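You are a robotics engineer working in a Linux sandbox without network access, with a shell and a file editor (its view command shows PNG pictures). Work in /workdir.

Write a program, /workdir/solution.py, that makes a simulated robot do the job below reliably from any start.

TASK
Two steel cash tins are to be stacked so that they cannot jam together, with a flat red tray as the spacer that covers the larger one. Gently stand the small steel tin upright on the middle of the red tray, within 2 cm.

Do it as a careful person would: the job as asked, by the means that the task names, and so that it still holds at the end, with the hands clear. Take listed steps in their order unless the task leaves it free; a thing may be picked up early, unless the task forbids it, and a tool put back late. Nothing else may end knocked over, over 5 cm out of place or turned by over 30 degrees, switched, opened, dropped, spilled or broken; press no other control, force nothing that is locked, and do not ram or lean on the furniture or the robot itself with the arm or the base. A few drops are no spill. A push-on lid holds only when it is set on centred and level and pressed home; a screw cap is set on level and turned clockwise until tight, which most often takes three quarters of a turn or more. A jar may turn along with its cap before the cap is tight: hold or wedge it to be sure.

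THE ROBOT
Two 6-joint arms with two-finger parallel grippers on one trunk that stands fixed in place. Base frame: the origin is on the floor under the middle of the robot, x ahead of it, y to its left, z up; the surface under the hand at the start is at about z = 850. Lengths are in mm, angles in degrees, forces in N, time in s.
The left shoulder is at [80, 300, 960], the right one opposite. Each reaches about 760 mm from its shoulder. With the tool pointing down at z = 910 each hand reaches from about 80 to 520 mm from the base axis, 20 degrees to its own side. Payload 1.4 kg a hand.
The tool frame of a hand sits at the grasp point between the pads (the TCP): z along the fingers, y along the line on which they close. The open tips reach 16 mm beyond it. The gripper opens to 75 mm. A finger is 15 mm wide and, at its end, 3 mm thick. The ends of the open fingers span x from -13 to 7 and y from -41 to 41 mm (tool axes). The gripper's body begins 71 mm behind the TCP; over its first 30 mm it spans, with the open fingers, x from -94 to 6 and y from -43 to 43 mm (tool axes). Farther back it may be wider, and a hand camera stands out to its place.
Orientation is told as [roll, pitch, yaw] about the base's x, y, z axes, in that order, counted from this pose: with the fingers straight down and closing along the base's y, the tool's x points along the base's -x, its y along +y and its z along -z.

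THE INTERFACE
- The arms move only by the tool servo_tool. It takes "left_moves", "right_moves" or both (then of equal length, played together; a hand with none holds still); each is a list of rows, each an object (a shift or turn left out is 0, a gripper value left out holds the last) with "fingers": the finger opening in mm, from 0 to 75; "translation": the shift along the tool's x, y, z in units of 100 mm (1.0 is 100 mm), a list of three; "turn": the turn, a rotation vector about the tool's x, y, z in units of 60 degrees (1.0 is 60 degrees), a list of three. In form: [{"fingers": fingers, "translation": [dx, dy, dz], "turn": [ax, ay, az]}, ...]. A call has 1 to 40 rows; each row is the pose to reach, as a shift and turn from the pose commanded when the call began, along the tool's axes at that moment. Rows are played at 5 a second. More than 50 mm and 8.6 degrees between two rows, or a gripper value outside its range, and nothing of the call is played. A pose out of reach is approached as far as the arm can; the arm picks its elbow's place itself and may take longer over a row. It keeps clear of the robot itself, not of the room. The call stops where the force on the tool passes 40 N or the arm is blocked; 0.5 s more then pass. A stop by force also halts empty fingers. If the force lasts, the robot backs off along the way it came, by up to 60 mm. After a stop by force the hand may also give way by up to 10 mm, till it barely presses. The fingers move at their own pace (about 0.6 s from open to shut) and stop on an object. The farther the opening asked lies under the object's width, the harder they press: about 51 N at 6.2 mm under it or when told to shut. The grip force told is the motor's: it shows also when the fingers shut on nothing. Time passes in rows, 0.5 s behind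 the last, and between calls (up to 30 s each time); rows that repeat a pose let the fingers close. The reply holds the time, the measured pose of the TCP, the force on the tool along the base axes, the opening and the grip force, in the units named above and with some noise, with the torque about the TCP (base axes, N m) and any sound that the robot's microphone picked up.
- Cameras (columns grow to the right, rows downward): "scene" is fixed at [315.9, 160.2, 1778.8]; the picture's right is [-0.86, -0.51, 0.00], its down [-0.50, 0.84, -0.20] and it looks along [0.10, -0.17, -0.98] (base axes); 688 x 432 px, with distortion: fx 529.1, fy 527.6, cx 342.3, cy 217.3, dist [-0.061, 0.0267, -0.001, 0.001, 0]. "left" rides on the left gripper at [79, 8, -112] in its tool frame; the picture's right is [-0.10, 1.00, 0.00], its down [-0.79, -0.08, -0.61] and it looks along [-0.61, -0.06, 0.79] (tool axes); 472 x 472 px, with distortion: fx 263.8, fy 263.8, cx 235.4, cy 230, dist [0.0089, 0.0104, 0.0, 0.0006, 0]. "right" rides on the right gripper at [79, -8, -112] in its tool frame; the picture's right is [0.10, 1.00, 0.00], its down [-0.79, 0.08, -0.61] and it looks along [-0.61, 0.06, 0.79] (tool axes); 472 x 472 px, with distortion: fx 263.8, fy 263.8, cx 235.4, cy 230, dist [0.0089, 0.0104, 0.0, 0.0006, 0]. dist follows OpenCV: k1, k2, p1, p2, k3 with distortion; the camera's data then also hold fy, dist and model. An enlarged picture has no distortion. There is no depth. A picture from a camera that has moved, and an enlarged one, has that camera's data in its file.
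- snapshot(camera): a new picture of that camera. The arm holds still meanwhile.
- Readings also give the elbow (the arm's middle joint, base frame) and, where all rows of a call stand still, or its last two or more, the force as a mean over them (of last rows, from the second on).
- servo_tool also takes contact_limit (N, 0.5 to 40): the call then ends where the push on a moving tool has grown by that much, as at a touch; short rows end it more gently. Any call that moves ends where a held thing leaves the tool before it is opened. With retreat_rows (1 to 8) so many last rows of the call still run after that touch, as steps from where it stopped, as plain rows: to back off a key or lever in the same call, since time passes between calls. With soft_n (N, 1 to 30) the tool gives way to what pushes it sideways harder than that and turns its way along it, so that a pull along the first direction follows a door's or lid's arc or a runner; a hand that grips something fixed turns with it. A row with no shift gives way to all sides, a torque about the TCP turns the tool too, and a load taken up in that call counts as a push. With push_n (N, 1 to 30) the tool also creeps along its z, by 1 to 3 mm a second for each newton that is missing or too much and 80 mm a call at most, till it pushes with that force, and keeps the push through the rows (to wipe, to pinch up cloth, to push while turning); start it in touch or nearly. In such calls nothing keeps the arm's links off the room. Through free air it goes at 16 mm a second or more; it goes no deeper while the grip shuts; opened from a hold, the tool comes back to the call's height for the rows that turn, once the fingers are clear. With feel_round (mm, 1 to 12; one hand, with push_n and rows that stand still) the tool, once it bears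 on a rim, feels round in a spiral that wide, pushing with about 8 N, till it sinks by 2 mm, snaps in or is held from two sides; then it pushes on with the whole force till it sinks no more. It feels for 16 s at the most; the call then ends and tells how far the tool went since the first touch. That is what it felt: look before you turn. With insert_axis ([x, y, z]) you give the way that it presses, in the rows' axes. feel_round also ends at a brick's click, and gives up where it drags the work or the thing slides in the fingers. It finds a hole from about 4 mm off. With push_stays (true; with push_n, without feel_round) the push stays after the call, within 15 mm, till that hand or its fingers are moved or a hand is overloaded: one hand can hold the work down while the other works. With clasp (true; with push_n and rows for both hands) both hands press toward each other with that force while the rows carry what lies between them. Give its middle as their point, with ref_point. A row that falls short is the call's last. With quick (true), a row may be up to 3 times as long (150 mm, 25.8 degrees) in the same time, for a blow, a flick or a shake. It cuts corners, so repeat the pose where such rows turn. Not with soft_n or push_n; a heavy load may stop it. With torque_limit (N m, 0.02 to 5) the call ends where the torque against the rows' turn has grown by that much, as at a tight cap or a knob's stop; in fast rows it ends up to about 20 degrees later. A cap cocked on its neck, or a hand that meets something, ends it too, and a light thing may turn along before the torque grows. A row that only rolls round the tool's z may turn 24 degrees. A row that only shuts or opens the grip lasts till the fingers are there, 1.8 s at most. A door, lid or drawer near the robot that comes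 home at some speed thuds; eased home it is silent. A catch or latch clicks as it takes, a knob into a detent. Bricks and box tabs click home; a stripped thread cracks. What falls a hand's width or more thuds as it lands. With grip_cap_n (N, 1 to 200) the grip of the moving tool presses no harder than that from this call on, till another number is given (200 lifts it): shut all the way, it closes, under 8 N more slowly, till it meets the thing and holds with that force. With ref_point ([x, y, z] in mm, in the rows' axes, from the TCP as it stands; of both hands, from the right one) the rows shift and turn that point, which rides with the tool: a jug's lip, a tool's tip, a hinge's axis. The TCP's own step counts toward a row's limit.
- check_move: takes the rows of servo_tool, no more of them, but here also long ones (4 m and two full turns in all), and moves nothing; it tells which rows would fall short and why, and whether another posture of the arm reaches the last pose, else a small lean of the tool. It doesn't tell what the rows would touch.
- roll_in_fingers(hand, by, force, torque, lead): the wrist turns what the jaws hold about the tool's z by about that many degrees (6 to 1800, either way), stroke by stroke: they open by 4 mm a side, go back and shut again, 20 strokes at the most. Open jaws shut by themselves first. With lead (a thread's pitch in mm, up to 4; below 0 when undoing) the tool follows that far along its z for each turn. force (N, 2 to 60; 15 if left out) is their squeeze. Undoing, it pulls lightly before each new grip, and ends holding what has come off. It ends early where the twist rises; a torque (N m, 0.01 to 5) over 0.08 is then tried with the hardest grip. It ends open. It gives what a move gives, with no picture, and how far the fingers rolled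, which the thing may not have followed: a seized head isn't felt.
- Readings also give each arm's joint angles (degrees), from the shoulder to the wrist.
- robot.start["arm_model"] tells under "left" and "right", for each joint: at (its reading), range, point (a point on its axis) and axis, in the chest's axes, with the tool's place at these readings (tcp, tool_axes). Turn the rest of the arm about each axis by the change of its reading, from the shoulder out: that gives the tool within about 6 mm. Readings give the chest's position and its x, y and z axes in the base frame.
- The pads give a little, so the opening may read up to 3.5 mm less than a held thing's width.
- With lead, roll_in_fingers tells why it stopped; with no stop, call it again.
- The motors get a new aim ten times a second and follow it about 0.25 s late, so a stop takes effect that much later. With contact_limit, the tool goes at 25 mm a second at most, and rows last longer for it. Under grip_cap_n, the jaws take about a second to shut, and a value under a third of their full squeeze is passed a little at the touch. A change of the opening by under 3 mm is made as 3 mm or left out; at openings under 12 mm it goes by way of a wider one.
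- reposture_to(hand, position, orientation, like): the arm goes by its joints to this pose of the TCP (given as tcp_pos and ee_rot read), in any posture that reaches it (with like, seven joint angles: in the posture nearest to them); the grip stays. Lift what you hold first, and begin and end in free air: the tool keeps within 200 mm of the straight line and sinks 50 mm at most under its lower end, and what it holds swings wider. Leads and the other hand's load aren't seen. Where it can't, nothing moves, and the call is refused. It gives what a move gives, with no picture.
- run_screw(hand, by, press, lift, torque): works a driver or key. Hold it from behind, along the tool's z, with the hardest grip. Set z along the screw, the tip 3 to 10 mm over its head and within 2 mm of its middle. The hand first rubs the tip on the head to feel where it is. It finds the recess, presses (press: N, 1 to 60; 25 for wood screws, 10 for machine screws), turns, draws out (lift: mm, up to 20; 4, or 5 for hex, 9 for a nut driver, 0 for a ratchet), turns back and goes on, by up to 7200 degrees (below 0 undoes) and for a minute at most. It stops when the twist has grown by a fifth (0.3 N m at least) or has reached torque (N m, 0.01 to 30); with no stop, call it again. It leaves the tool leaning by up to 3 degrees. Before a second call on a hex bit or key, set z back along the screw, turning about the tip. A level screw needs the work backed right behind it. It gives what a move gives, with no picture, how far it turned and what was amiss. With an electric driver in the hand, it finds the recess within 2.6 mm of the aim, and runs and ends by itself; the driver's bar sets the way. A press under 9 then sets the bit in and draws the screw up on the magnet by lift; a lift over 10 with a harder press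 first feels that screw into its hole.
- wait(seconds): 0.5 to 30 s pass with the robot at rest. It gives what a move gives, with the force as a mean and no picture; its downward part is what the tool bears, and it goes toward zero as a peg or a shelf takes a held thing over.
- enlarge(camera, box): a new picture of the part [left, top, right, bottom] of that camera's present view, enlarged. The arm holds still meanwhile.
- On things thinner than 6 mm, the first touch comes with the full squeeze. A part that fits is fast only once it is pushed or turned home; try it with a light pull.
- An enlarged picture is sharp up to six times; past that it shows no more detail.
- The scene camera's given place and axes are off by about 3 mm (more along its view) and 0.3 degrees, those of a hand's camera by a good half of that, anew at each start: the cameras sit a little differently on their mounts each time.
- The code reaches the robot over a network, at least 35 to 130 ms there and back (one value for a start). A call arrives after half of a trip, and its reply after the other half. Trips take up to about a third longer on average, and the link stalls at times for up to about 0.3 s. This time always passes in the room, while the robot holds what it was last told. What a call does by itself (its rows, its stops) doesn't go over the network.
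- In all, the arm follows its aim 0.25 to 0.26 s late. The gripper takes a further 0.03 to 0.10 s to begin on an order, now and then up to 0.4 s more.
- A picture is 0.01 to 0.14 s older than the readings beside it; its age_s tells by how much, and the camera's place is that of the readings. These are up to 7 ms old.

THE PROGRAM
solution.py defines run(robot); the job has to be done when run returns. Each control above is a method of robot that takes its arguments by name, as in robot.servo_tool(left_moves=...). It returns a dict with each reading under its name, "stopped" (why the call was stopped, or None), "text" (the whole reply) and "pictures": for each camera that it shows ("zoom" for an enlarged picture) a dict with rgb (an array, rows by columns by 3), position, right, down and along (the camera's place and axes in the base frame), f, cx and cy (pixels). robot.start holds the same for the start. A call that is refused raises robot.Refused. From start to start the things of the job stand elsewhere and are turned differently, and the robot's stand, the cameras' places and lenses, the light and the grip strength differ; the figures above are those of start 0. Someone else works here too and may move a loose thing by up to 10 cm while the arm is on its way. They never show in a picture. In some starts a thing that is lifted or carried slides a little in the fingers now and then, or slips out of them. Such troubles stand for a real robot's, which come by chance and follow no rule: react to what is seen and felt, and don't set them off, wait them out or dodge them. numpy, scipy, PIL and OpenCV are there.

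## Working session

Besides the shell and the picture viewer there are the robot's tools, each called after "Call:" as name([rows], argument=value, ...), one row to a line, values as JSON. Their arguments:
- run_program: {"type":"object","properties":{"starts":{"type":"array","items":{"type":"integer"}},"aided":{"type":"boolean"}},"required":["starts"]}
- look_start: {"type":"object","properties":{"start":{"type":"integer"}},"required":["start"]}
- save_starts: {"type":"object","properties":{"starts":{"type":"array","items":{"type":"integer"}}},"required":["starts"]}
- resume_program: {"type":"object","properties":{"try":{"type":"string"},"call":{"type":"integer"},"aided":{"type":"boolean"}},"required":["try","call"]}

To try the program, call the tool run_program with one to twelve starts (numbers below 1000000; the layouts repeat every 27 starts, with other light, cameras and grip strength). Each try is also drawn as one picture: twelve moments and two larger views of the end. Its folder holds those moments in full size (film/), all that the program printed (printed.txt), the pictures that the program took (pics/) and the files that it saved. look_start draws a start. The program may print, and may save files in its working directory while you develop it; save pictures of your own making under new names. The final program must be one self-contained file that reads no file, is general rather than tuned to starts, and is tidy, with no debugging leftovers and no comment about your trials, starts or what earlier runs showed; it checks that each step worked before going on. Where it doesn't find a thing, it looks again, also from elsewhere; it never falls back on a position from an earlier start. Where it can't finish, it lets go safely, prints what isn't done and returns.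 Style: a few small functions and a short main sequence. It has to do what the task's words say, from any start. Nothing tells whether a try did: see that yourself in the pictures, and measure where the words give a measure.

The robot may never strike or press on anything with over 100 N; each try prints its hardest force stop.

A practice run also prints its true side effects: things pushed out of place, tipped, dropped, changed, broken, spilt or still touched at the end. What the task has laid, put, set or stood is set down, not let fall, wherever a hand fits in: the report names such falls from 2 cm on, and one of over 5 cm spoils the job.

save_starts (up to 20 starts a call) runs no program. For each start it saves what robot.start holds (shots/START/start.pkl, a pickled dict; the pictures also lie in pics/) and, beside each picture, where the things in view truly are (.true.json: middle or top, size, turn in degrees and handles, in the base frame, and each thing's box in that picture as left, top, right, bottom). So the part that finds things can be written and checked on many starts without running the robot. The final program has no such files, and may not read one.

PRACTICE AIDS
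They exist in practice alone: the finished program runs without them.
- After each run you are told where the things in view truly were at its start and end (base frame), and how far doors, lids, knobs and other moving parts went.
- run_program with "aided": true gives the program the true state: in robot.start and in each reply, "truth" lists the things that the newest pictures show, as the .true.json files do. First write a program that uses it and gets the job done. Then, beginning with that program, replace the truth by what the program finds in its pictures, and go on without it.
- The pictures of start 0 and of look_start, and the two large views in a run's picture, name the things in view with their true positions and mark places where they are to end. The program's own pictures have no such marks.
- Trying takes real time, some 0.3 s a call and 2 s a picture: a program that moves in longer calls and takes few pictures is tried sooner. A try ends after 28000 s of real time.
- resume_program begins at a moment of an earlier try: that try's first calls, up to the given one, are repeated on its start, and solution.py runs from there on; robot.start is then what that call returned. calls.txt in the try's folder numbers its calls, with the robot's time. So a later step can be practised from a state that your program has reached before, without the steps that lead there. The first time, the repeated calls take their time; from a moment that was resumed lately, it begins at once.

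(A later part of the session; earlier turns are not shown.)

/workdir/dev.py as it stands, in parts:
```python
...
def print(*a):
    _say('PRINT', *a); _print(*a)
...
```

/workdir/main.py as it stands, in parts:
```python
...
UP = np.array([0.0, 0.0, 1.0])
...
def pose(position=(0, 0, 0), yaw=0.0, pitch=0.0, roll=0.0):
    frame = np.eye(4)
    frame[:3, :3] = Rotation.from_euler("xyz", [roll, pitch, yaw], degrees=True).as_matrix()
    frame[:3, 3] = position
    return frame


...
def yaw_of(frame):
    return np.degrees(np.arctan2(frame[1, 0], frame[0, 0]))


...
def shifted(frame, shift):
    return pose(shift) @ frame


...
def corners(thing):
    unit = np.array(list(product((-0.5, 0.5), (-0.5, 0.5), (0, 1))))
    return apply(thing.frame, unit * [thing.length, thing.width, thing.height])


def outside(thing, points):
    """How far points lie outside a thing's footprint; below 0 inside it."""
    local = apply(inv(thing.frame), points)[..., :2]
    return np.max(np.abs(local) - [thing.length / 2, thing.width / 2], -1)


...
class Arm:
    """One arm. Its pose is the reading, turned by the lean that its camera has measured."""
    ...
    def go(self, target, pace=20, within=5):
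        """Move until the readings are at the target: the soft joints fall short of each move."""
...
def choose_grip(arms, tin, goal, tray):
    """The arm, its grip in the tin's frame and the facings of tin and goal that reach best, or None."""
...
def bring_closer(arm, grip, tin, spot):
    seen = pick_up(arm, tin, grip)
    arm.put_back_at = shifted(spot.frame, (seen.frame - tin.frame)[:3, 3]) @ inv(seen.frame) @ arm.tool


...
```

```bash
cd /workdir && wc -l main.py && cat main.py
```

```text
551 main.py
"""Stand the small steel tin upright on the middle of the red tray.

The scene camera finds the tin and the tray. One hand pinches a side wall of the tin, its own
camera guiding it, and lowers the tin until the tray takes it. The scene camera checks the result.
A thing's frame lies in the middle of its foot. Lengths are in mm, angles in degrees.
"""
from collections import namedtuple
from itertools import product

import cv2
import numpy as np
from numpy.linalg import inv, norm
from scipy.spatial.transform import Rotation

Thing = namedtuple("Thing", "name length width height corner red frame")
TIN = Thing("tin", 68.0, 84.0, 34.0, 6.0, False, None)
TRAY = Thing("tray", 160.0, 110.0, 12.0, 12.0, True, None)
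COUNTER_Z = 850.0
TRAY_Z = COUNTER_Z + 34.0
TRAY_WALL = 4.0
AREA = (300.0, 780.0, -460.0, 460.0)  # x and y ranges that are searched
CELL = 2.0
UP = np.array([0.0, 0.0, 1.0])

TILT = 45.0  # of the fingers, forward from straight down
GRIP_DEPTH = 8.0  # of the grasp point under the tin's rim
OPENING = 32.0
STAND_OFF = (-70, 0, 80)
CARRY = 50.0  # the carried tin's foot over the tray's foot
CREEP = 3.0  # the soft arm slides forward as the tray takes the tin
SPARE_REACH = 30.0
ATTEMPTS = 6

# Expected errors of a guess: three shifts, then three turns, in the base axes.
LEVEL = np.array([5, 5, 6, 0.2, 0.2, 3])
ROUGH = np.array([6, 8, 6, 3, 3, 3])
CLOSE = np.array([3, 4, 2.5, 1.2, 1.2, 1.2])
IN_HAND = np.array([3, 3, 3, 3, 4, 2])


class Setback(Exception):
    """A step did not work."""


# ---------------------------------------------------------------- geometry

def pose(position=(0, 0, 0), yaw=0.0, pitch=0.0, roll=0.0):
    frame = np.eye(4)
    frame[:3, :3] = Rotation.from_euler("xyz", [roll, pitch, yaw], degrees=True).as_matrix()
    frame[:3, 3] = position
    return frame


def apply(frame, points):
    return np.asarray(points, float) @ frame[:3, :3].T + frame[:3, 3]


def yaw_of(frame):
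    return np.degrees(np.arctan2(frame[1, 0], frame[0, 0]))


def difference(start, end):
    """The shift and the rotation vector from one frame to another, in the first one's axes."""
    change = inv(start) @ end
    return change[:3, 3], Rotation.from_matrix(change[:3, :3]).as_rotvec(degrees=True)


def shifted(frame, shift):
    return pose(shift) @ frame


def facings(thing):
    """The same thing in each frame whose x axis runs along a wall and away from the robot."""
    for quarters in range(4):
        frame = thing.frame @ pose(yaw=90 * quarters)
        length, width = (thing.width, thing.length) if quarters % 2 else (thing.length, thing.width)
        if abs(yaw_of(frame)) < 70:
            yield thing._replace(length=length, width=width, frame=frame)


def ring(thing):
    """Points round a thing's foot and their outward normals, as a list of four sides."""
    sides = []
    for k in range(4):
        out, half = np.roll([thing.length / 2, thing.width / 2], k)
        along = np.linspace(thing.corner - half, half - thing.corner, int(half / 2.5))
        points = [[out, t, 0] for t in along] + [[out - 0.29 * thing.corner, half - 0.29 * thing.corner, 0]]
        normals = [[1, 0, 0]] * len(along) + [[0.707, 0.707, 0]]
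        sides.append(np.hstack([apply(pose(yaw=90 * k), points), apply(pose(yaw=90 * k), normals)]))
    return sides


def corners(thing):
    unit = np.array(list(product((-0.5, 0.5), (-0.5, 0.5), (0, 1))))
    return apply(thing.frame, unit * [thing.length, thing.width, thing.height])


def outside(thing, points):
    """How far points lie outside a thing's footprint; below 0 inside it."""
    local = apply(inv(thing.frame), points)[..., :2]
    return np.max(np.abs(local) - [thing.length / 2, thing.width / 2], -1)


# ---------------------------------------------------------------- vision

def project(picture, points):
    """Pixel places (column, row) of points in the base frame."""
    rays = points - picture["position"]
    depth = np.maximum(rays @ picture["along"], 1.0)
    x, y = rays @ picture["right"] / depth, rays @ picture["down"] / depth
    k1, k2, p1, p2, k3 = picture.get("dist", np.zeros(5))
    r2 = np.minimum(x * x + y * y, 2.0)
    radial = 1 + r2 * (k1 + r2 * (k2 + r2 * k3))
    u = x * radial + 2 * p1 * x * y + p2 * (r2 + 2 * x * x)
    v = y * radial + 2 * p2 * x * y + p1 * (r2 + 2 * y * y)
    return np.stack([u * picture["f"] + picture["cx"], v * picture.get("fy", picture["f"]) + picture["cy"]], -1)


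def sample(image, pixels):
    pixels = pixels.astype(np.float32)
    return cv2.remap(image, pixels[..., 0], pixels[..., 1], cv2.INTER_LINEAR)


def red_mask(rgb):
    """1 on the large red patches of a picture, with their holes filled."""
    r, g, b = np.moveaxis(cv2.GaussianBlur(rgb.astype(np.float32), (0, 0), 0.8), -1, 0)
    red = np.uint8(r - g - 1.5 * np.abs(g - b) > 0.2 * (r + 25))
    patches = cv2.findContours(red, cv2.RETR_EXTERNAL, cv2.CHAIN_APPROX_SIMPLE)[0]
    areas = [cv2.contourArea(patch) for patch in patches]
    large = [patch for patch, area in zip(patches, areas) if area > 0.1 * max(areas)]
    return cv2.drawContours(np.zeros(red.shape, np.float32), large, -1, 1, cv2.FILLED)


def edge_field(rgb, thing):
    """Thin edges; each holds its doubled normal direction, scaled by its strength (0 to 1)."""
    if thing.red:
        image = cv2.GaussianBlur(red_mask(rgb), (0, 0), 1.0)[..., None]
    else:
        image = np.log(cv2.GaussianBlur(rgb.astype(np.float32), (0, 0), 0.8) + 20)
    tensor = ((np.gradient(image, axis=1) + 1j * np.gradient(image, axis=0)) ** 2).mean(-1)
    size, normal = np.sqrt(np.abs(tensor)).astype(np.float32), np.angle(tensor) / 2
    grid = np.dstack(np.meshgrid(np.arange(size.shape[1]), np.arange(size.shape[0])))
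    step = np.dstack([np.cos(normal), np.sin(normal)])
    ridge = (size >= sample(size, grid + step)) & (size > sample(size, grid - step))
    weight = ridge * np.clip((size - 0.01) / 0.04, 0, 1)
    return (weight[..., None] * np.dstack([np.cos(2 * normal), np.sin(2 * normal)])).astype(np.float32)


def spread(field, blur):
    return cv2.GaussianBlur(field, (0, 0), blur) * np.float32(blur * 2.5)


def outline(thing, eye, bevel=0.5):
    """The edges seen from eye, in the thing's own frame: points, directions, and which are the far rim."""
    foot, normals = np.hsplit(np.vstack(ring(thing)), 2)
    along = np.cross(UP, normals)
    facing = np.sum((eye - foot) * normals, 1) > 0
    top = ~facing if thing.red else np.ones_like(facing)
    inset = foot - bevel * normals
    points, directions = [inset[top] + (thing.height - bevel) * UP], [along[top]]
    from_above = eye[2] > norm(eye[:2])
    if from_above and not thing.red:
        # The outer walls mirror the ground, so only the inner floor's edge shows.
        points.append((foot - 3 * normals + 2.5 * UP)[~facing])
        directions.append(along[~facing])
    else:
        points.append(inset[facing] + bevel * UP)
        directions.append(along[facing])
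    if not from_above:
        bearing = np.angle((foot - eye)[:, :2] @ [1, 1j] / -(eye[:2] @ [1, 1j]))
        heights = np.arange(5, thing.height - 3, 4)[:, None]
        for flank in (bearing.argmin(), bearing.argmax()):
            points.append(foot[flank] + heights * UP)
            directions.append(np.ones_like(heights) * UP)
    return np.vstack(points), np.vstack(directions), np.flatnonzero(~facing[top])


def evolve(merit, layers, scatter):
    """The six numbers of greatest merit, bred from a scatter round zero on ever sharper layers."""
    rng = np.random.default_rng(0)
    trials = np.vstack([np.zeros(6), rng.normal(size=(3000, 6)) * scatter])
    for layer in layers:
        for _ in range(4):
            best = trials[np.argsort(-merit(trials, layer))[:80]]
            parents = best[rng.integers(len(best), size=(3, 600))]
            trials = np.vstack([best, parents[0] + 0.6 * (parents[1] - parents[2])])
    return best[:10].mean(0, keepdims=True)


def fit(picture, thing, sigma, pivot, hidden=None):
    """The frame near the thing's whose outline lies best on the picture's edges, and how well (0 to 1).

    The turns of sigma are about pivot; hidden holds the corners of what stands in front.
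    """
    visible = np.ones(picture["rgb"].shape[:2], np.float32)
    if hidden is not None:
        hull = cv2.convexHull(project(picture, hidden).astype(np.int32))
        visible = cv2.erode(cv2.fillConvexPoly(visible, hull, 0), np.ones((7, 7)))
    field = edge_field(picture["rgb"], thing) * visible[..., None]

    def frames_of(trials):
        change = np.tile(np.eye(4), (len(trials), 1, 1))
        change[:, :3, :3] = Rotation.from_rotvec((trials * sigma)[:, 3:], degrees=True).as_matrix()
        change[:, :3, 3] = pivot + (trials * sigma)[:, :3] - change[:, :3, :3] @ pivot
        return change @ thing.frame

    def match(frames, edges):
        eyes = inv(frames)[:, :3] @ np.append(picture["position"], 1)
        points, directions, far_rim = outline(thing, eyes[0])
        turns = frames[:, :3, :3].transpose(0, 2, 1)
        placed = points @ turns + frames[:, None, :3, 3]
        pixels = project(picture, placed)
        tangent = (project(picture, placed + directions @ turns) - pixels) @ [1, 1j]
        agreement = np.clip(-(sample(edges, pixels) @ [1, 1j] * np.exp(-2j * np.angle(tangent))).real, 0, 1)
        # Seen edge on, the far rim would count the near one's edge again.
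        agreement[:, far_rim] *= np.clip((eyes[:, 2:] - thing.height) / 8, 0.5, 1)
        weights = np.sqrt(np.abs(tangent[0])) * sample(visible, pixels[:1])[0]
        return agreement @ weights / max(weights.sum(), 30)

    def merit(trials, edges):
        return match(frames_of(trials), edges) - 0.004 * np.sum(trials ** 2, 1)

    layers = [spread(field, blur) for blur in (8, 6, 4.5, 3.2, 2.3, 1.7, 1.3)]
    searches = [evolve(merit, layers[first:], scatter) for first, scatter in ((0, 1.3), (2, 1.0), (4, 0.5))]
    best = max(searches, key=lambda trial: merit(trial, layers[-1]))
    return frames_of(best)[0], merit(best, layers[-1])[0]


def candidates(picture, thing, z):
    """The three level frames at height z that best show all four sides of the thing's rim, with their scores."""
    x, y = np.meshgrid(np.arange(*AREA[:2], CELL), np.arange(*AREA[2:], CELL))
    top_view = sample(picture["rgb"], project(picture, np.dstack([x, y, np.full_like(x, z + thing.height)])))
    edges = spread(edge_field(top_view, thing), 1.3) @ [1, 1j]
    yaws, half = np.arange(-90, 90, 5), int(max(thing.length, thing.width) * 0.7 / CELL)
    scores = np.ones((len(yaws), *x.shape), np.float32)
    for (score, yaw), (k, side) in product(zip(scores, yaws), enumerate(ring(thing))):
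        columns, rows = np.rint(apply(pose(yaw=yaw), side[:, :3])[:, :2] / CELL + half).astype(int).T
        kernel = np.zeros((2 * half + 1, 2 * half + 1), np.float32)
        kernel[rows, columns] = 1 / len(side)
        across = np.clip((edges * np.exp(-2j * np.radians(yaw + 90 * k))).real, 0, 1).astype(np.float32)
        score *= 0.1 + cv2.filter2D(across, -1, kernel, borderType=cv2.BORDER_CONSTANT)
    for _ in range(3):
        k, row, column = np.unravel_index(scores.argmax(), scores.shape)
        place = x[row, column], y[row, column], z
        yield scores[k, row, column], pose(place, yaws[k])
        scores[:, np.hypot(x - place[0], y - place[1]) < 40] = 0


def close_up(robot, camera, picture, point):
    """An enlarged picture that shows about 240 mm round a point."""
    half = 120 * picture["f"] / norm(point - picture["position"])
    size = np.array(picture["rgb"].shape[1::-1])
    middle = np.clip(project(picture, point), half, size - half)
    box = np.clip([middle - half, middle + half], 0, size)
    return robot.enlarge(camera=camera, box=[int(edge) for edge in box.flat])["pictures"]["zoom"]


def confirm(robot, camera, picture, thing, spots):
    """The thing at that one of the likely spots where a close-up best shows its outline, or None."""
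    found, best = None, 0.55
    for likeness, spot in spots:
        if likeness < 0.4 * max(likeness for likeness, _ in spots):
            continue
        zoom = close_up(robot, camera, picture, spot[:3, 3])
        frame, score = fit(zoom, thing._replace(frame=spot), LEVEL, spot[:3, 3])
        if score > best:
            ray = frame[:3, 3] - picture["position"]
            found, best = thing._replace(frame=shifted(frame, ray / ray[2] * (spot - frame)[2, 3])), score
    return found


def find_both(robot, camera, tray):
    """The tin, on the tray or on the counter, and the tray unless it is known; None for what is not seen."""
    picture = robot.snapshot(camera=camera)["pictures"][camera]
    tray = tray or confirm(robot, camera, picture, TRAY, list(candidates(picture, TRAY, TRAY_Z)))
    if tray is None:
        return None, None
    spots = [spot for z in (COUNTER_Z, TRAY_Z + TRAY_WALL) for spot in candidates(picture, TIN, z)
             if (outside(tray, spot[1][:3, 3]) < 0) == (z > COUNTER_Z)]
    return confirm(robot, camera, picture, TIN, spots), tray


# ---------------------------------------------------------------- the arms

class Arm:
    """One arm. Its pose is the reading, turned by the lean that its camera has measured."""

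    def __init__(self, robot, hand):
        self.robot, self.hand, self.side = robot, hand, 1 if hand == "left" else -1
        self.reply, self.lean = robot.start, np.eye(4)
        self.busy = False  # it has left its resting place
        self.put_back_at = None  # while it holds the tin: the tool's pose for setting it down safely

    def reading(self, lean=np.eye(4)):
        roll, pitch, yaw = self.reply[self.hand + "_ee_rot"]
        return pose(self.reply[self.hand + "_tcp_pos"]) @ lean @ pose((0, 0, 0), yaw, pitch, roll) @ pose(pitch=180)

    @property
    def tool(self):
        return self.reading(self.lean)

    @property
    def height(self):
        return self.tool[2, 3]

    @property
    def width(self):
        return self.reply[self.hand + "_width"]

    def row(self, target, part=1.0):
        shift, turn = difference(self.reading(), target)[0], difference(self.tool, target)[1]
        return {"translation": (part * shift / 100).tolist(), "turn": (part * turn / 60).tolist()}

    def play(self, rows):
        self.busy = True
        self.reply = self.robot.servo_tool(**{self.hand + "_moves": rows})
        if self.put_back_at is not None and self.width < 0.7:
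            self.put_back_at = None
            raise Setback("the tin is not in the fingers")
        if self.reply["stopped"]:
            raise Setback(self.reply["stopped"])

    def move(self, target, pace=20):
        """One straight move, at pace mm a row."""
        shift, turn = difference(self.tool, target)
        count = int(np.clip(np.ceil(max(norm(shift) / pace, norm(turn) / 5)), 1, 39))
        self.play([self.row(target, min(k / count, 1)) for k in range(1, count + 2)])

    def go(self, target, pace=20, within=5):
        """Move until the readings are at the target: the soft joints fall short of each move."""
        shortfall = np.zeros(3)
        for _ in range(5):
            shift, turn = difference(self.tool, target)
            if norm(shift) < within and norm(turn) < within / 2:
                return
            if norm(shortfall) > 70:
                raise Setback(f"the {self.hand} hand does not get there")
            self.move(target, pace)
            shortfall += (target - self.tool)[:3, 3]

    def lift_off(self):
        """The first centimetre upward, in short moves: a long one swerves as it begins."""
        target = shifted(self.tool, 11 * UP)
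        for _ in range(12):
            if self.height > target[2, 3] - 4:
                return
            self.move(target, pace=6)

    def rise_to(self, height):
        """Up and a little back, away from the arm's full stretch, where it would swing."""
        self.go(shifted(self.tool, max(height - self.height, 0) * np.array([-0.6, 0, 1])), pace=14, within=10)

    def fingers(self, *openings):
        self.play([{"fingers": opening} for opening in openings])

    def stretch(self, target):
        """From the shoulder to the wrist, seen from above."""
        return (apply(target, [0, 0, -150]) - [80, self.side * 300, 0]) * [1, 1, 0]

    def reaches(self, targets):
        """Whether the arm gets to these poses with some reach to spare."""
        targets = [shifted(target, SPARE_REACH * self.stretch(target) / norm(self.stretch(target))) for target in targets]
        reply = self.robot.check_move(**{self.hand + "_moves": [self.row(target) for target in targets]})
        return f"{self.hand} hand would fall short" not in reply

    def look(self):
        return self.robot.snapshot(camera=self.hand)["pictures"][self.hand]

    def see(self, picture, thing, sigma, hidden=None):
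        """The thing where this hand's picture shows it, which has to be near where it is expected."""
        to_reading = self.reading() @ inv(self.tool)
        hidden = hidden and apply(to_reading, corners(hidden))
        guess = thing._replace(frame=to_reading @ thing.frame)
        frame, score = fit(picture, guess, sigma, self.tool[:3, 3], hidden)
        if score < 0.45 or norm((frame - guess.frame)[:3, 3]) > 5 * sigma[1]:
            raise Setback(f"the {thing.name} is not where it was expected")
        return thing._replace(frame=inv(to_reading) @ frame)

    def level(self, thing):
        """Learn the hand's lean from a thing that stands level; gives the thing with the lean taken out."""
        before, upright = self.tool, np.eye(4)
        upright[:3, :3] = Rotation.from_rotvec(np.cross(thing.frame[:3, 2], UP)).as_matrix()
        self.lean = upright @ self.lean
        return thing._replace(frame=self.tool @ inv(before) @ thing.frame)

    def park(self):
        """Up and out of the tin, then back to the arm's own side."""
        self.lift_off()
        self.fingers(OPENING)
        self.rise_to(975)
        self.go(pose((310, self.side * 330, 1000), pitch=180 - TILT), pace=30, within=40)
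        self.busy = False


# ---------------------------------------------------------------- the job

def survey(robot, arms):
    """The tin and the tray: from the scene camera, again with the arms aside, then from each hand."""
    tin, tray = find_both(robot, "scene", None)
    if tin is None:
        for arm in arms:
            arm.park()
        tin, tray = find_both(robot, "scene", None)
    for arm in arms:
        if tin is None:
            arm.go(pose((330, arm.side * 130, 1000), pitch=180), pace=30)
            tin, tray = find_both(robot, arm.hand, tray)
            arm.park()
    if tin is None:
        raise Setback(f"the {'tin' if tray else 'tray'} is not to be seen")
    return tin, tray


def choose_grip(arms, tin, goal, tray):
    """The arm, its grip in the tin's frame and the facings of tin and goal that reach best, or None."""
    options = []
    for arm, side, start, end in product(arms, (1, -1), facings(tin), facings(goal)):
        wall = side * (start.width / 2 - 1.5)
        finger = wall + side * (OPENING / 2 + 5)
        low_parts = apply(start.frame, [[20, finger, 0], [-25, finger, 0], [-135, wall, 0]])
        if start.frame[2, 3] < TRAY_Z and np.any(outside(tray, low_parts) < [8, 8, 30]):
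            continue
        # The slight roll presses the tin's far side down; the other way the pinch would flick it up.
        grip = pose((0, wall, TIN.height - GRIP_DEPTH), roll=2 * side) @ pose(pitch=180 - TILT)
        frames = start.frame, end.frame
        stretch = max(norm(arm.stretch(frame @ grip)) for frame in frames)
        options.append((stretch + sum(abs(yaw_of(frame)) for frame in frames), arm, grip, start, end))
    for _, arm, grip, start, end in sorted(options, key=lambda option: option[0]):
        if arm.reaches([thing.frame @ pose(offset) @ grip for thing in (start, end) for offset in (STAND_OFF, 5 * UP)]):
            return arm, grip, start, end
    return None


def pick_up(arm, tin, grip):
    """Home in on the tin's wall and pinch it; gives the tin as the hand last saw it."""
    arm.rise_to(965)
    arm.fingers(OPENING)
    stations = (STAND_OFF, 25, 20, ROUGH), ((-10, 0, 42), 15, 5, CLOSE), ((0, 0, 0), 8, 3.5, CLOSE)
    for offset, pace, within, sigma in stations:
        for _ in range(3):
            arm.go(tin.frame @ pose(offset) @ grip, pace, within * 0.6)
            tin = arm.level(arm.see(arm.look(), tin, sigma))
            miss = norm(difference(arm.tool, tin.frame @ pose(offset) @ grip)[0])
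            if miss < within:
                break
        if miss > within + 5:
            raise Setback("the hand does not line up with the tin")
    arm.fingers(20, 12, 12, 0, 0)
    if arm.width < 0.7:
        raise Setback("the fingers missed the tin's wall")
    arm.put_back_at = arm.tool
    return tin


def line_up(arm, tin, held, tray):
    """Carry the tin to just over the tray's middle; gives the tool's pose for standing it there."""
    stations = ((-45, 0, CARRY), 16, 9, ROUGH), ((-CREEP, 0, 22), 10, 4, CLOSE / [1, 1, 2, 2, 2, 2])
    for offset, pace, within, sigma in stations:
        for _ in range(3):
            arm.go(tray.frame @ pose(offset) @ inv(held), pace, within * 0.7)
            picture = arm.look()
            tin = arm.see(picture, tin._replace(frame=arm.tool @ held), IN_HAND)
            held = inv(arm.tool) @ tin.frame
            tray = arm.level(arm.see(picture, tray, sigma, hidden=tin))
            shift, turn = difference(arm.tool @ held, tray.frame @ pose(offset))
            if norm(shift) < within and norm(turn) < 4:
                break
    return tray.frame @ pose((-CREEP, 0, TRAY_WALL)) @ inv(held)


def lower(arm, resting):
    """Lower in short steps until the hand stops following; tells whether that is at the resting pose."""
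    lag = 0.0
    while lag < 35:
        gap = arm.height - resting[2, 3]
        if gap < 4 and lag > 4:
            return True
        step = np.clip(gap / 3, 3, 6)
        course = shifted(resting, gap * UP) if gap > 3 and lag < 12 else arm.tool
        arm.move(shifted(course, -step * UP), pace=3)
        sunk = resting[2, 3] + gap - arm.height
        lag = lag + step - sunk if sunk < 1.5 else 0.0
    return False


def let_go(arm):
    """Open only a little, so that the outer finger stays off the tray's rim."""
    arm.put_back_at = None
    arm.fingers(14, 14)


def put_on_tray(arm, grip, tin, tray):
    seen = pick_up(arm, tin, grip)
    held = inv(arm.tool) @ seen.frame
    tray = tray._replace(frame=shifted(tray.frame, (seen.frame - tin.frame)[:3, 3]))
    arm.lift_off()
    arm.rise_to(tray.frame[2, 3] + CARRY + grip[2, 3])
    if not lower(arm, line_up(arm, seen, held, tray)):
        raise Setback("the tin does not come down on the tray's floor")
    let_go(arm)


def bring_closer(arm, grip, tin, spot):
    seen = pick_up(arm, tin, grip)
    arm.put_back_at = shifted(spot.frame, (seen.frame - tin.frame)[:3, 3]) @ inv(seen.frame) @ arm.tool


def move_tin(arms, tin, tray):
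    """Onto the tray; if no hand reaches both, first to a spot on the counter between them."""
    if plan := choose_grip(arms, tin, tray, tray):
        return put_on_tray(*plan)
    away = (tin.frame - tray.frame)[:3, 3] * [1, 1, 0]
    place = tray.frame[:3, 3] + away * min(175 / norm(away), 1)
    spot = tin._replace(frame=pose((place[0], place[1], tin.frame[2, 3]), yaw_of(tray.frame)))
    if plan := choose_grip(arms, tin, spot, tray):
        return bring_closer(*plan)
    raise Setback("no hand reaches the tin")


def clear(arm):
    """Set the tin down if the hand still holds it, and take the hand away."""
    if arm.put_back_at is not None:
        arm.lift_off()
        arm.rise_to(arm.put_back_at[2, 3] + 25)
        arm.go(shifted(arm.put_back_at, (arm.height - arm.put_back_at[2, 3]) * UP))
        lower(arm, arm.put_back_at)
        let_go(arm)
    if arm.busy:
        arm.park()


def stands_on_middle(tin, tray):
    offset = apply(inv(tray.frame), tin.frame[:3, 3])
    return norm(offset[:2]) < 14 and outside(tray, corners(tin)).max() < -TRAY_WALL


def run(robot):
    arms = [Arm(robot, "left"), Arm(robot, "right")]
    for attempt in range(ATTEMPTS + 2):
        try:
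            for arm in arms:
                clear(arm)
            tin, tray = survey(robot, arms)
            if stands_on_middle(tin, tray):
                print("Done: the tin stands on the middle of the tray.")
                return
            if attempt < ATTEMPTS:
                move_tin(arms, tin, tray)
        except (Setback, robot.Refused) as reason:
            print(f"Setback: {reason}.")
    print("Not done: the tin does not stand on the middle of the tray.")
```

```bash
cd /workdir && ls && cat dev.py
```

```text
brief.py
coins.py
dev.py
dev2.py
errs.py
exp.py
exp2.py
explore4.py
kin.py
main.py
main_009.py
mont.py
pics
runs
sheet.py
shots
solution.py
start0
summ.py
t_cal.py
t_chain.py
t_feat.py
t_hand.py
t_margin.py
t_neg.py
t_reach.py
t_refit.py
t_scene.py
t_search.py
t_top.py
t_zoom.py
v1.py
v2.py
v3.py
v4.py
v5.py
vis.py


# ---- development log
import pickle as _pk, traceback as _tb, sys as _sys
np.set_printoptions(precision=1, suppress=True, linewidth=200)
_LOG = []
_TXT = []
def _say(*a): _TXT.append(' '.join(str(x) for x in a))
def _eul(M): return Rotation.from_matrix(M[:3, :3]).as_euler('xyz', degrees=True)
def _caller():
    f = _sys._getframe(2); names = []
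    while f and len(names) < 6:
        if not f.f_code.co_name.startswith(('_', '<')): names.append(f.f_code.co_name)
        f = f.f_back
    return '<'.join(n for n in names if n not in ('play', 'run', 'move_tin'))[:34]
def _true(r):
    out = []
    for t in r.get('truth') or []:
        if (t['name'] == 'cash tin' and t['size'][0] < 90) or t['name'] == 'cash tray':
            out.append(f"{t['name'][5:]} {t['centre']} y{t['yaw']} t{t['tilt']}")
    return ' '.join(out)
def _coins(r):
    T = r.get('truth') or []
    t = [t for t in T if t['name'] == 'cash tin' and t['size'][0] < 90]
    if not t: return ''
    F = pose(t[0]['centre'], t[0]['yaw'] + 90)
    c = [apply(inv(F), c['centre']) for c in T if c['name'] == 'coin']
    return f"| tin {t[0]['centre']} t{t[0]['tilt']} coins " + ' '.join('%.0f,%.0f' % tuple(p[:2]) for p in sorted(c, key=lambda p: p[1]) if norm(p) < 70)
class _Spy:
    def __init__(s, robot): s.r = robot; s.start = robot.start; s.Refused = robot.Refused; s.n = 0
    def __getattr__(s, name):
        def call(**kw):
            s.n += 1
            r = getattr(s.r, name)(**kw)
            if name == 'servo_tool':
                h = 'left' if 'left_moves' in kw else 'right'; last = kw[h + '_moves'][-1]
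                _say(s.n, _caller(), h[0], 'n', len(kw[h + '_moves']), 'd %.0f' % (100 * norm(last.get('translation', [0]))), 'r %.1f' % (60 * norm(last.get('turn', [0]))),
                     r[h + '_tcp_pos'], r[h + '_ee_rot'], 'F', np.round(r[h + '_force']).astype(int), 'w', r[h + '_width'], 't', r['time'], 'e', r[h + '_joint angles'][3], r['stopped'] or '', _coins(r),
                     *[l for l in r['text'].split('\n') if not l.startswith(('left', 'right', 'time', 'chest'))])
            elif name == 'check_move': _say(s.n, 'check', r['text'][:150].replace('\n', ' '))
            else: _say(s.n, name, kw, _true(r))
            return r
        return call
_fit = fit
def fit(picture, thing, sigma, pivot, hidden=None):
    frame, score = _fit(picture, thing, sigma, pivot, hidden)
    _LOG.append((picture, tuple(thing), sigma, pivot, hidden, frame, score, len(_TXT)))
    _say('    fit', thing.name, '%.2f' % score, frame[:3, 3], _eul(frame), 'moved', (frame - thing.frame)[:3, 3])
    return frame, score
_go = Arm.go
def _go2(self, target, *a, **k):
    _go(self, target, *a, **k)
    _say('    go left', target[:3, 3] - self.tool[:3, 3], difference(self.tool, target)[1])
Arm.go = _go2
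_sd = lower
def lower(arm, resting, *a):
    _say('    resting', resting[:3, 3]); return _sd(arm, resting, *a)
_lu = line_up
def line_up(arm, tin, held, *a):
    _say('    tcp in tin', inv(held)[:3, 3]); return _lu(arm, tin, held, *a)
_print = print
def print(*a):
    _say('PRINT', *a); _print(*a)
_run = run
def run(robot):
    try: _run(_Spy(robot))
    except Exception: _say(_tb.format_exc()); raise
    finally:
        _pk.dump(_LOG, open('log.pkl', 'wb')); open('log.txt', 'w').write('\n'.join(_TXT) + '\n')
```

```bash
cd /workdir && cat t_margin.py && cat exp2.py && cat kin.py | head -60 && ls runs | tail -5
```

```text
from kin import *
np.set_printoptions(precision=0,suppress=True,linewidth=200)
s=pickle.load(open('shots/0/start.pkl','rb')); ch=np.array(s['chest position'])
def margin(hand,p,R):
    m=s['arm_model'][hand]; sh=np.array([60,300 if hand=='left' else -300,0])
    d=np.array([p[0]-130-sh[0],p[1]-sh[1],0.]); d/=np.linalg.norm(d)
    q0=np.array(m['at'],float); q0[0]=-np.degrees(np.arctan2(d[1],d[0])); q0[3]=70
    lo,hi=-100,200
    for _ in range(8):
        k=(lo+hi)/2
        q,e=ik(m,np.array(p)+k*d,R,ch,q0)
        if e<0.3: lo=k
        else: hi=k
    return round(lo), ik(m,np.array(p,float),R,ch,q0)[0][3].round()
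if __name__=='__main__':
  for tin in [(510,10),(510,-40),(510,-90),(510,-140),(510,-190),(460,10),(460,-40),(460,-90),(460,-140),(460,-190)]:
    tray=(tin[0]+40,tin[1]+190); o=[]
    for hand,side in (('left',1),('right',-1)):
        o.append(hand)
        for c,z in ((tin,880),(tin,945),(tray,918),(tray,945)):
            o.append('%d(%d)'%margin(hand,[c[0],c[1]+side*41,z],tool_axes(0,45)))
    print(tin,*o)

def run(robot):
    out=open('log.txt','w')
    arm=Arm(robot,'left')
    robot.snapshot(camera='scene')
    def st(tag): print(tag,arm.reply['time'],arm.reply['left_tcp_pos'],arm.width,arm.reply['left_grasp_force'],_coins(arm.reply),arm.reply['stopped'],file=out)
    arm.reply=robot.servo_tool(left_moves=[{'fingers':0}],grip_cap_n=CAP); st('cap')
    arm.move(shifted(arm.tool,[-43,0,73]),14); st('rise')
    arm.move(shifted(arm.tool,[35,190,0]),16); st('carry')
    out.close()
import numpy as np, pickle
from scipy.spatial.transform import Rotation as Rot
from scipy.optimize import least_squares
DOWN=np.diag([-1.,1,-1])
def rot(axis,deg): return Rot.from_rotvec(np.asarray(axis,float)*np.radians(deg)).as_matrix()
def tool_axes(az,tilt): return rot([0,0,1],az)@rot([0,1,0],-tilt)@DOWN
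def fk(m,q,chest):
    R=np.eye(3);t=np.zeros(3);pts=[]
    for a,p,q0,qi in zip(m['axis'],m['point'],m['at'],q):
        p=np.array(p);pts.append(R@p+t+chest)
        Ri=rot(a,qi-q0); t=t+R@(p-Ri@p); R=R@Ri
    return R@m['tcp']+t+chest, R@np.array(m['tool_axes']).T, pts
def ik(m,p,R,chest,q0=None):
    lo,hi=np.array(m['range']).T; free=hi>lo
    q=np.array(m['at'] if q0 is None else q0,float)
    def res(x):
        q[free]=x; pp,RR,_=fk(m,q,chest)
        return np.r_[pp-p,200*Rot.from_matrix(RR@R.T).as_rotvec()]
    s=least_squares(res,q[free],bounds=(lo[free],hi[free]),max_nfev=40)
    q[free]=s.x
    return q.copy(),np.linalg.norm(s.fun)
if __name__=='__main__':
    s=pickle.load(open('shots/0/start.pkl','rb')); ch=np.array(s['chest position'])
    np.set_printoptions(precision=0,suppress=True,linewidth=200)
    for tin in [(510,10),(510,-40),(510,-90),(510,-140),(460,10),(460,-90),(460,-140),(460,-190)]:
        tray=(tin[0]+40,tin[1]+190)
        print('tin',tin)
        for hand,side in (('left',1),('right',-1)):
            m=s['arm_model'][hand]
            for tilt in (30,40,50,60):
                out=[]
                for c,z in ((tin,880),(tin,945),(tray,945)):
                    q,e=ik(m,np.array([c[0],c[1]+side*41,z]),tool_axes(0,tilt),ch)
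                    out.append(f'{q[[0,1,3,4,5,6]]} e{e:.0f}')
                print('  ',hand,tilt,*out)
018_start2012
019_start2007
019_start2012
019_start3
019_start404
```

```bash
cd /workdir && cat > dev3.py <<'EOF'

# ---- recovery rehearsal (development only)
_seed = int(abs(hash(None) * 0) + 0)
_run2 = run
_survey = survey
_put = put_on_tray
_state = {'n': 0}
def _rng(robot): return np.random.default_rng(int(sum(abs(v) * 10 for v in robot.start['left_tcp_pos'] + robot.start['right_tcp_pos'] + robot.start['left_force'])) + SALT)
if MODE == 'fake':
    def survey(robot, arms):
        tin, tray = _survey(robot, arms)
        _state['n'] += 1
        if _state['n'] == 1:
            g = _rng(robot)
            while True:
                a, d = g.uniform(0, 2 * np.pi), g.uniform(15, 100)
                s = d * np.array([np.cos(a), np.sin(a), 0])
                t2 = tin._replace(frame=shifted(tin.frame, s) @ pose(yaw=g.uniform(-15, 15)))
                if outside(tray, corners(t2)).min() > 15 and t2.frame[0, 3] < 540: break
            print('FAKE shift', s, 'yaw', yaw_of(t2.frame) - yaw_of(tin.frame))
            tin = t2
        return tin, tray
if MODE == 'faketray':
    def survey(robot, arms):
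        tin, tray = _survey(robot, arms)
        _state['n'] += 1
        if _state['n'] == 1:
            g = _rng(robot)
            while True:
                a, d = g.uniform(0, 2 * np.pi), g.uniform(15, 100)
                s = d * np.array([np.cos(a), np.sin(a), 0])
                t2 = tray._replace(frame=shifted(tray.frame, s) @ pose(yaw=g.uniform(-10, 10)))
                if outside(t2, corners(tin)).min() > 45 and t2.frame[0, 3] < 560: break
            print('FAKE shift', s, 'yaw', yaw_of(t2.frame) - yaw_of(tray.frame))
            tray = t2
        return tin, tray
if MODE == 'offcentre':
    _lu3 = line_up
    def line_up(arm, tin, held, tray):
        r = _lu3(arm, tin, held, tray)
        _state['n'] += 1
        if _state['n'] == 1:
            g = _rng(arm.robot)
            s = [g.choice([-1, 1]) * g.uniform(18, 32), 0, 0]
            print('OFF', s)
            r = shifted(r, s)
            arm.go(shifted(r, 20 * UP), 10, 3)
        return r
if MODE == 'blind':
    _fb = find_both
    def find_both(robot, camera, tray):
        r = _fb(robot, camera, tray)
        _state['n'] += 1
        if camera == 'scene' and _state['n'] <= 2: return None, None
        if camera != 'scene': print('HAND', camera, [t and (t.frame[:3, 3], round(yaw_of(t.frame))) for t in r])
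        return r
if MODE == 'drop':
    _play = Arm.play
    def _play2(self, rows):
        if self.put_back_at is not None and not _state['n']:
            tall = self.height - self.put_back_at[2, 3]
            far = norm((self.tool - self.put_back_at)[:2, 3])
            if WHEN(tall, far, rows):
                _state['n'] = 1
                print('DROP', tall, far)
                k = int(len(rows) * _rng(self.robot).uniform(*PART))
                rows = [dict(r) for r in rows] + [dict(rows[-1]) for _ in range(max(0, k + 8 - len(rows)))]
                rows[k]['fingers'] = 14
                rows[k + 5]['fingers'] = 0
        _play(self, rows)
    Arm.play = _play2
if MODE == 'relocate':
    _mt = move_tin
    def move_tin(arms, tin, tray):
        _state['n'] += 1
        if _state['n'] > 1: return _mt(arms, tin, tray)
        g = _rng(arms[0].robot)
        nozzle = tin.frame[:3, 3] + [100, -110, 0]
        for _ in range(30):
            a, d = g.uniform(0, 2 * np.pi), g.uniform(60, 100)
            s = d * np.array([np.cos(a), np.sin(a), 0])
            spot = tin._replace(frame=shifted(tin.frame, s) @ pose(yaw=g.uniform(-YAW, YAW)))
            if outside(tray, corners(spot)).min() < 12 or norm(spot.frame[:2, 3] - nozzle[:2]) < 125: continue
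            if plan := choose_grip(arms, tin, spot, tray):
                print('RELOCATE', s, yaw_of(spot.frame) - yaw_of(tin.frame))
                return bring_closer(*plan)
        print('no relocation')
EOF
mk(){ (cat main.py dev.py; echo "$1"; cat dev3.py) > solution.py; python -c "import ast;ast.parse(open('solution.py').read())"; }; mk "MODE='fake';SALT=0"; declare -f mk > mk.sh
```

```text
(no output)
```

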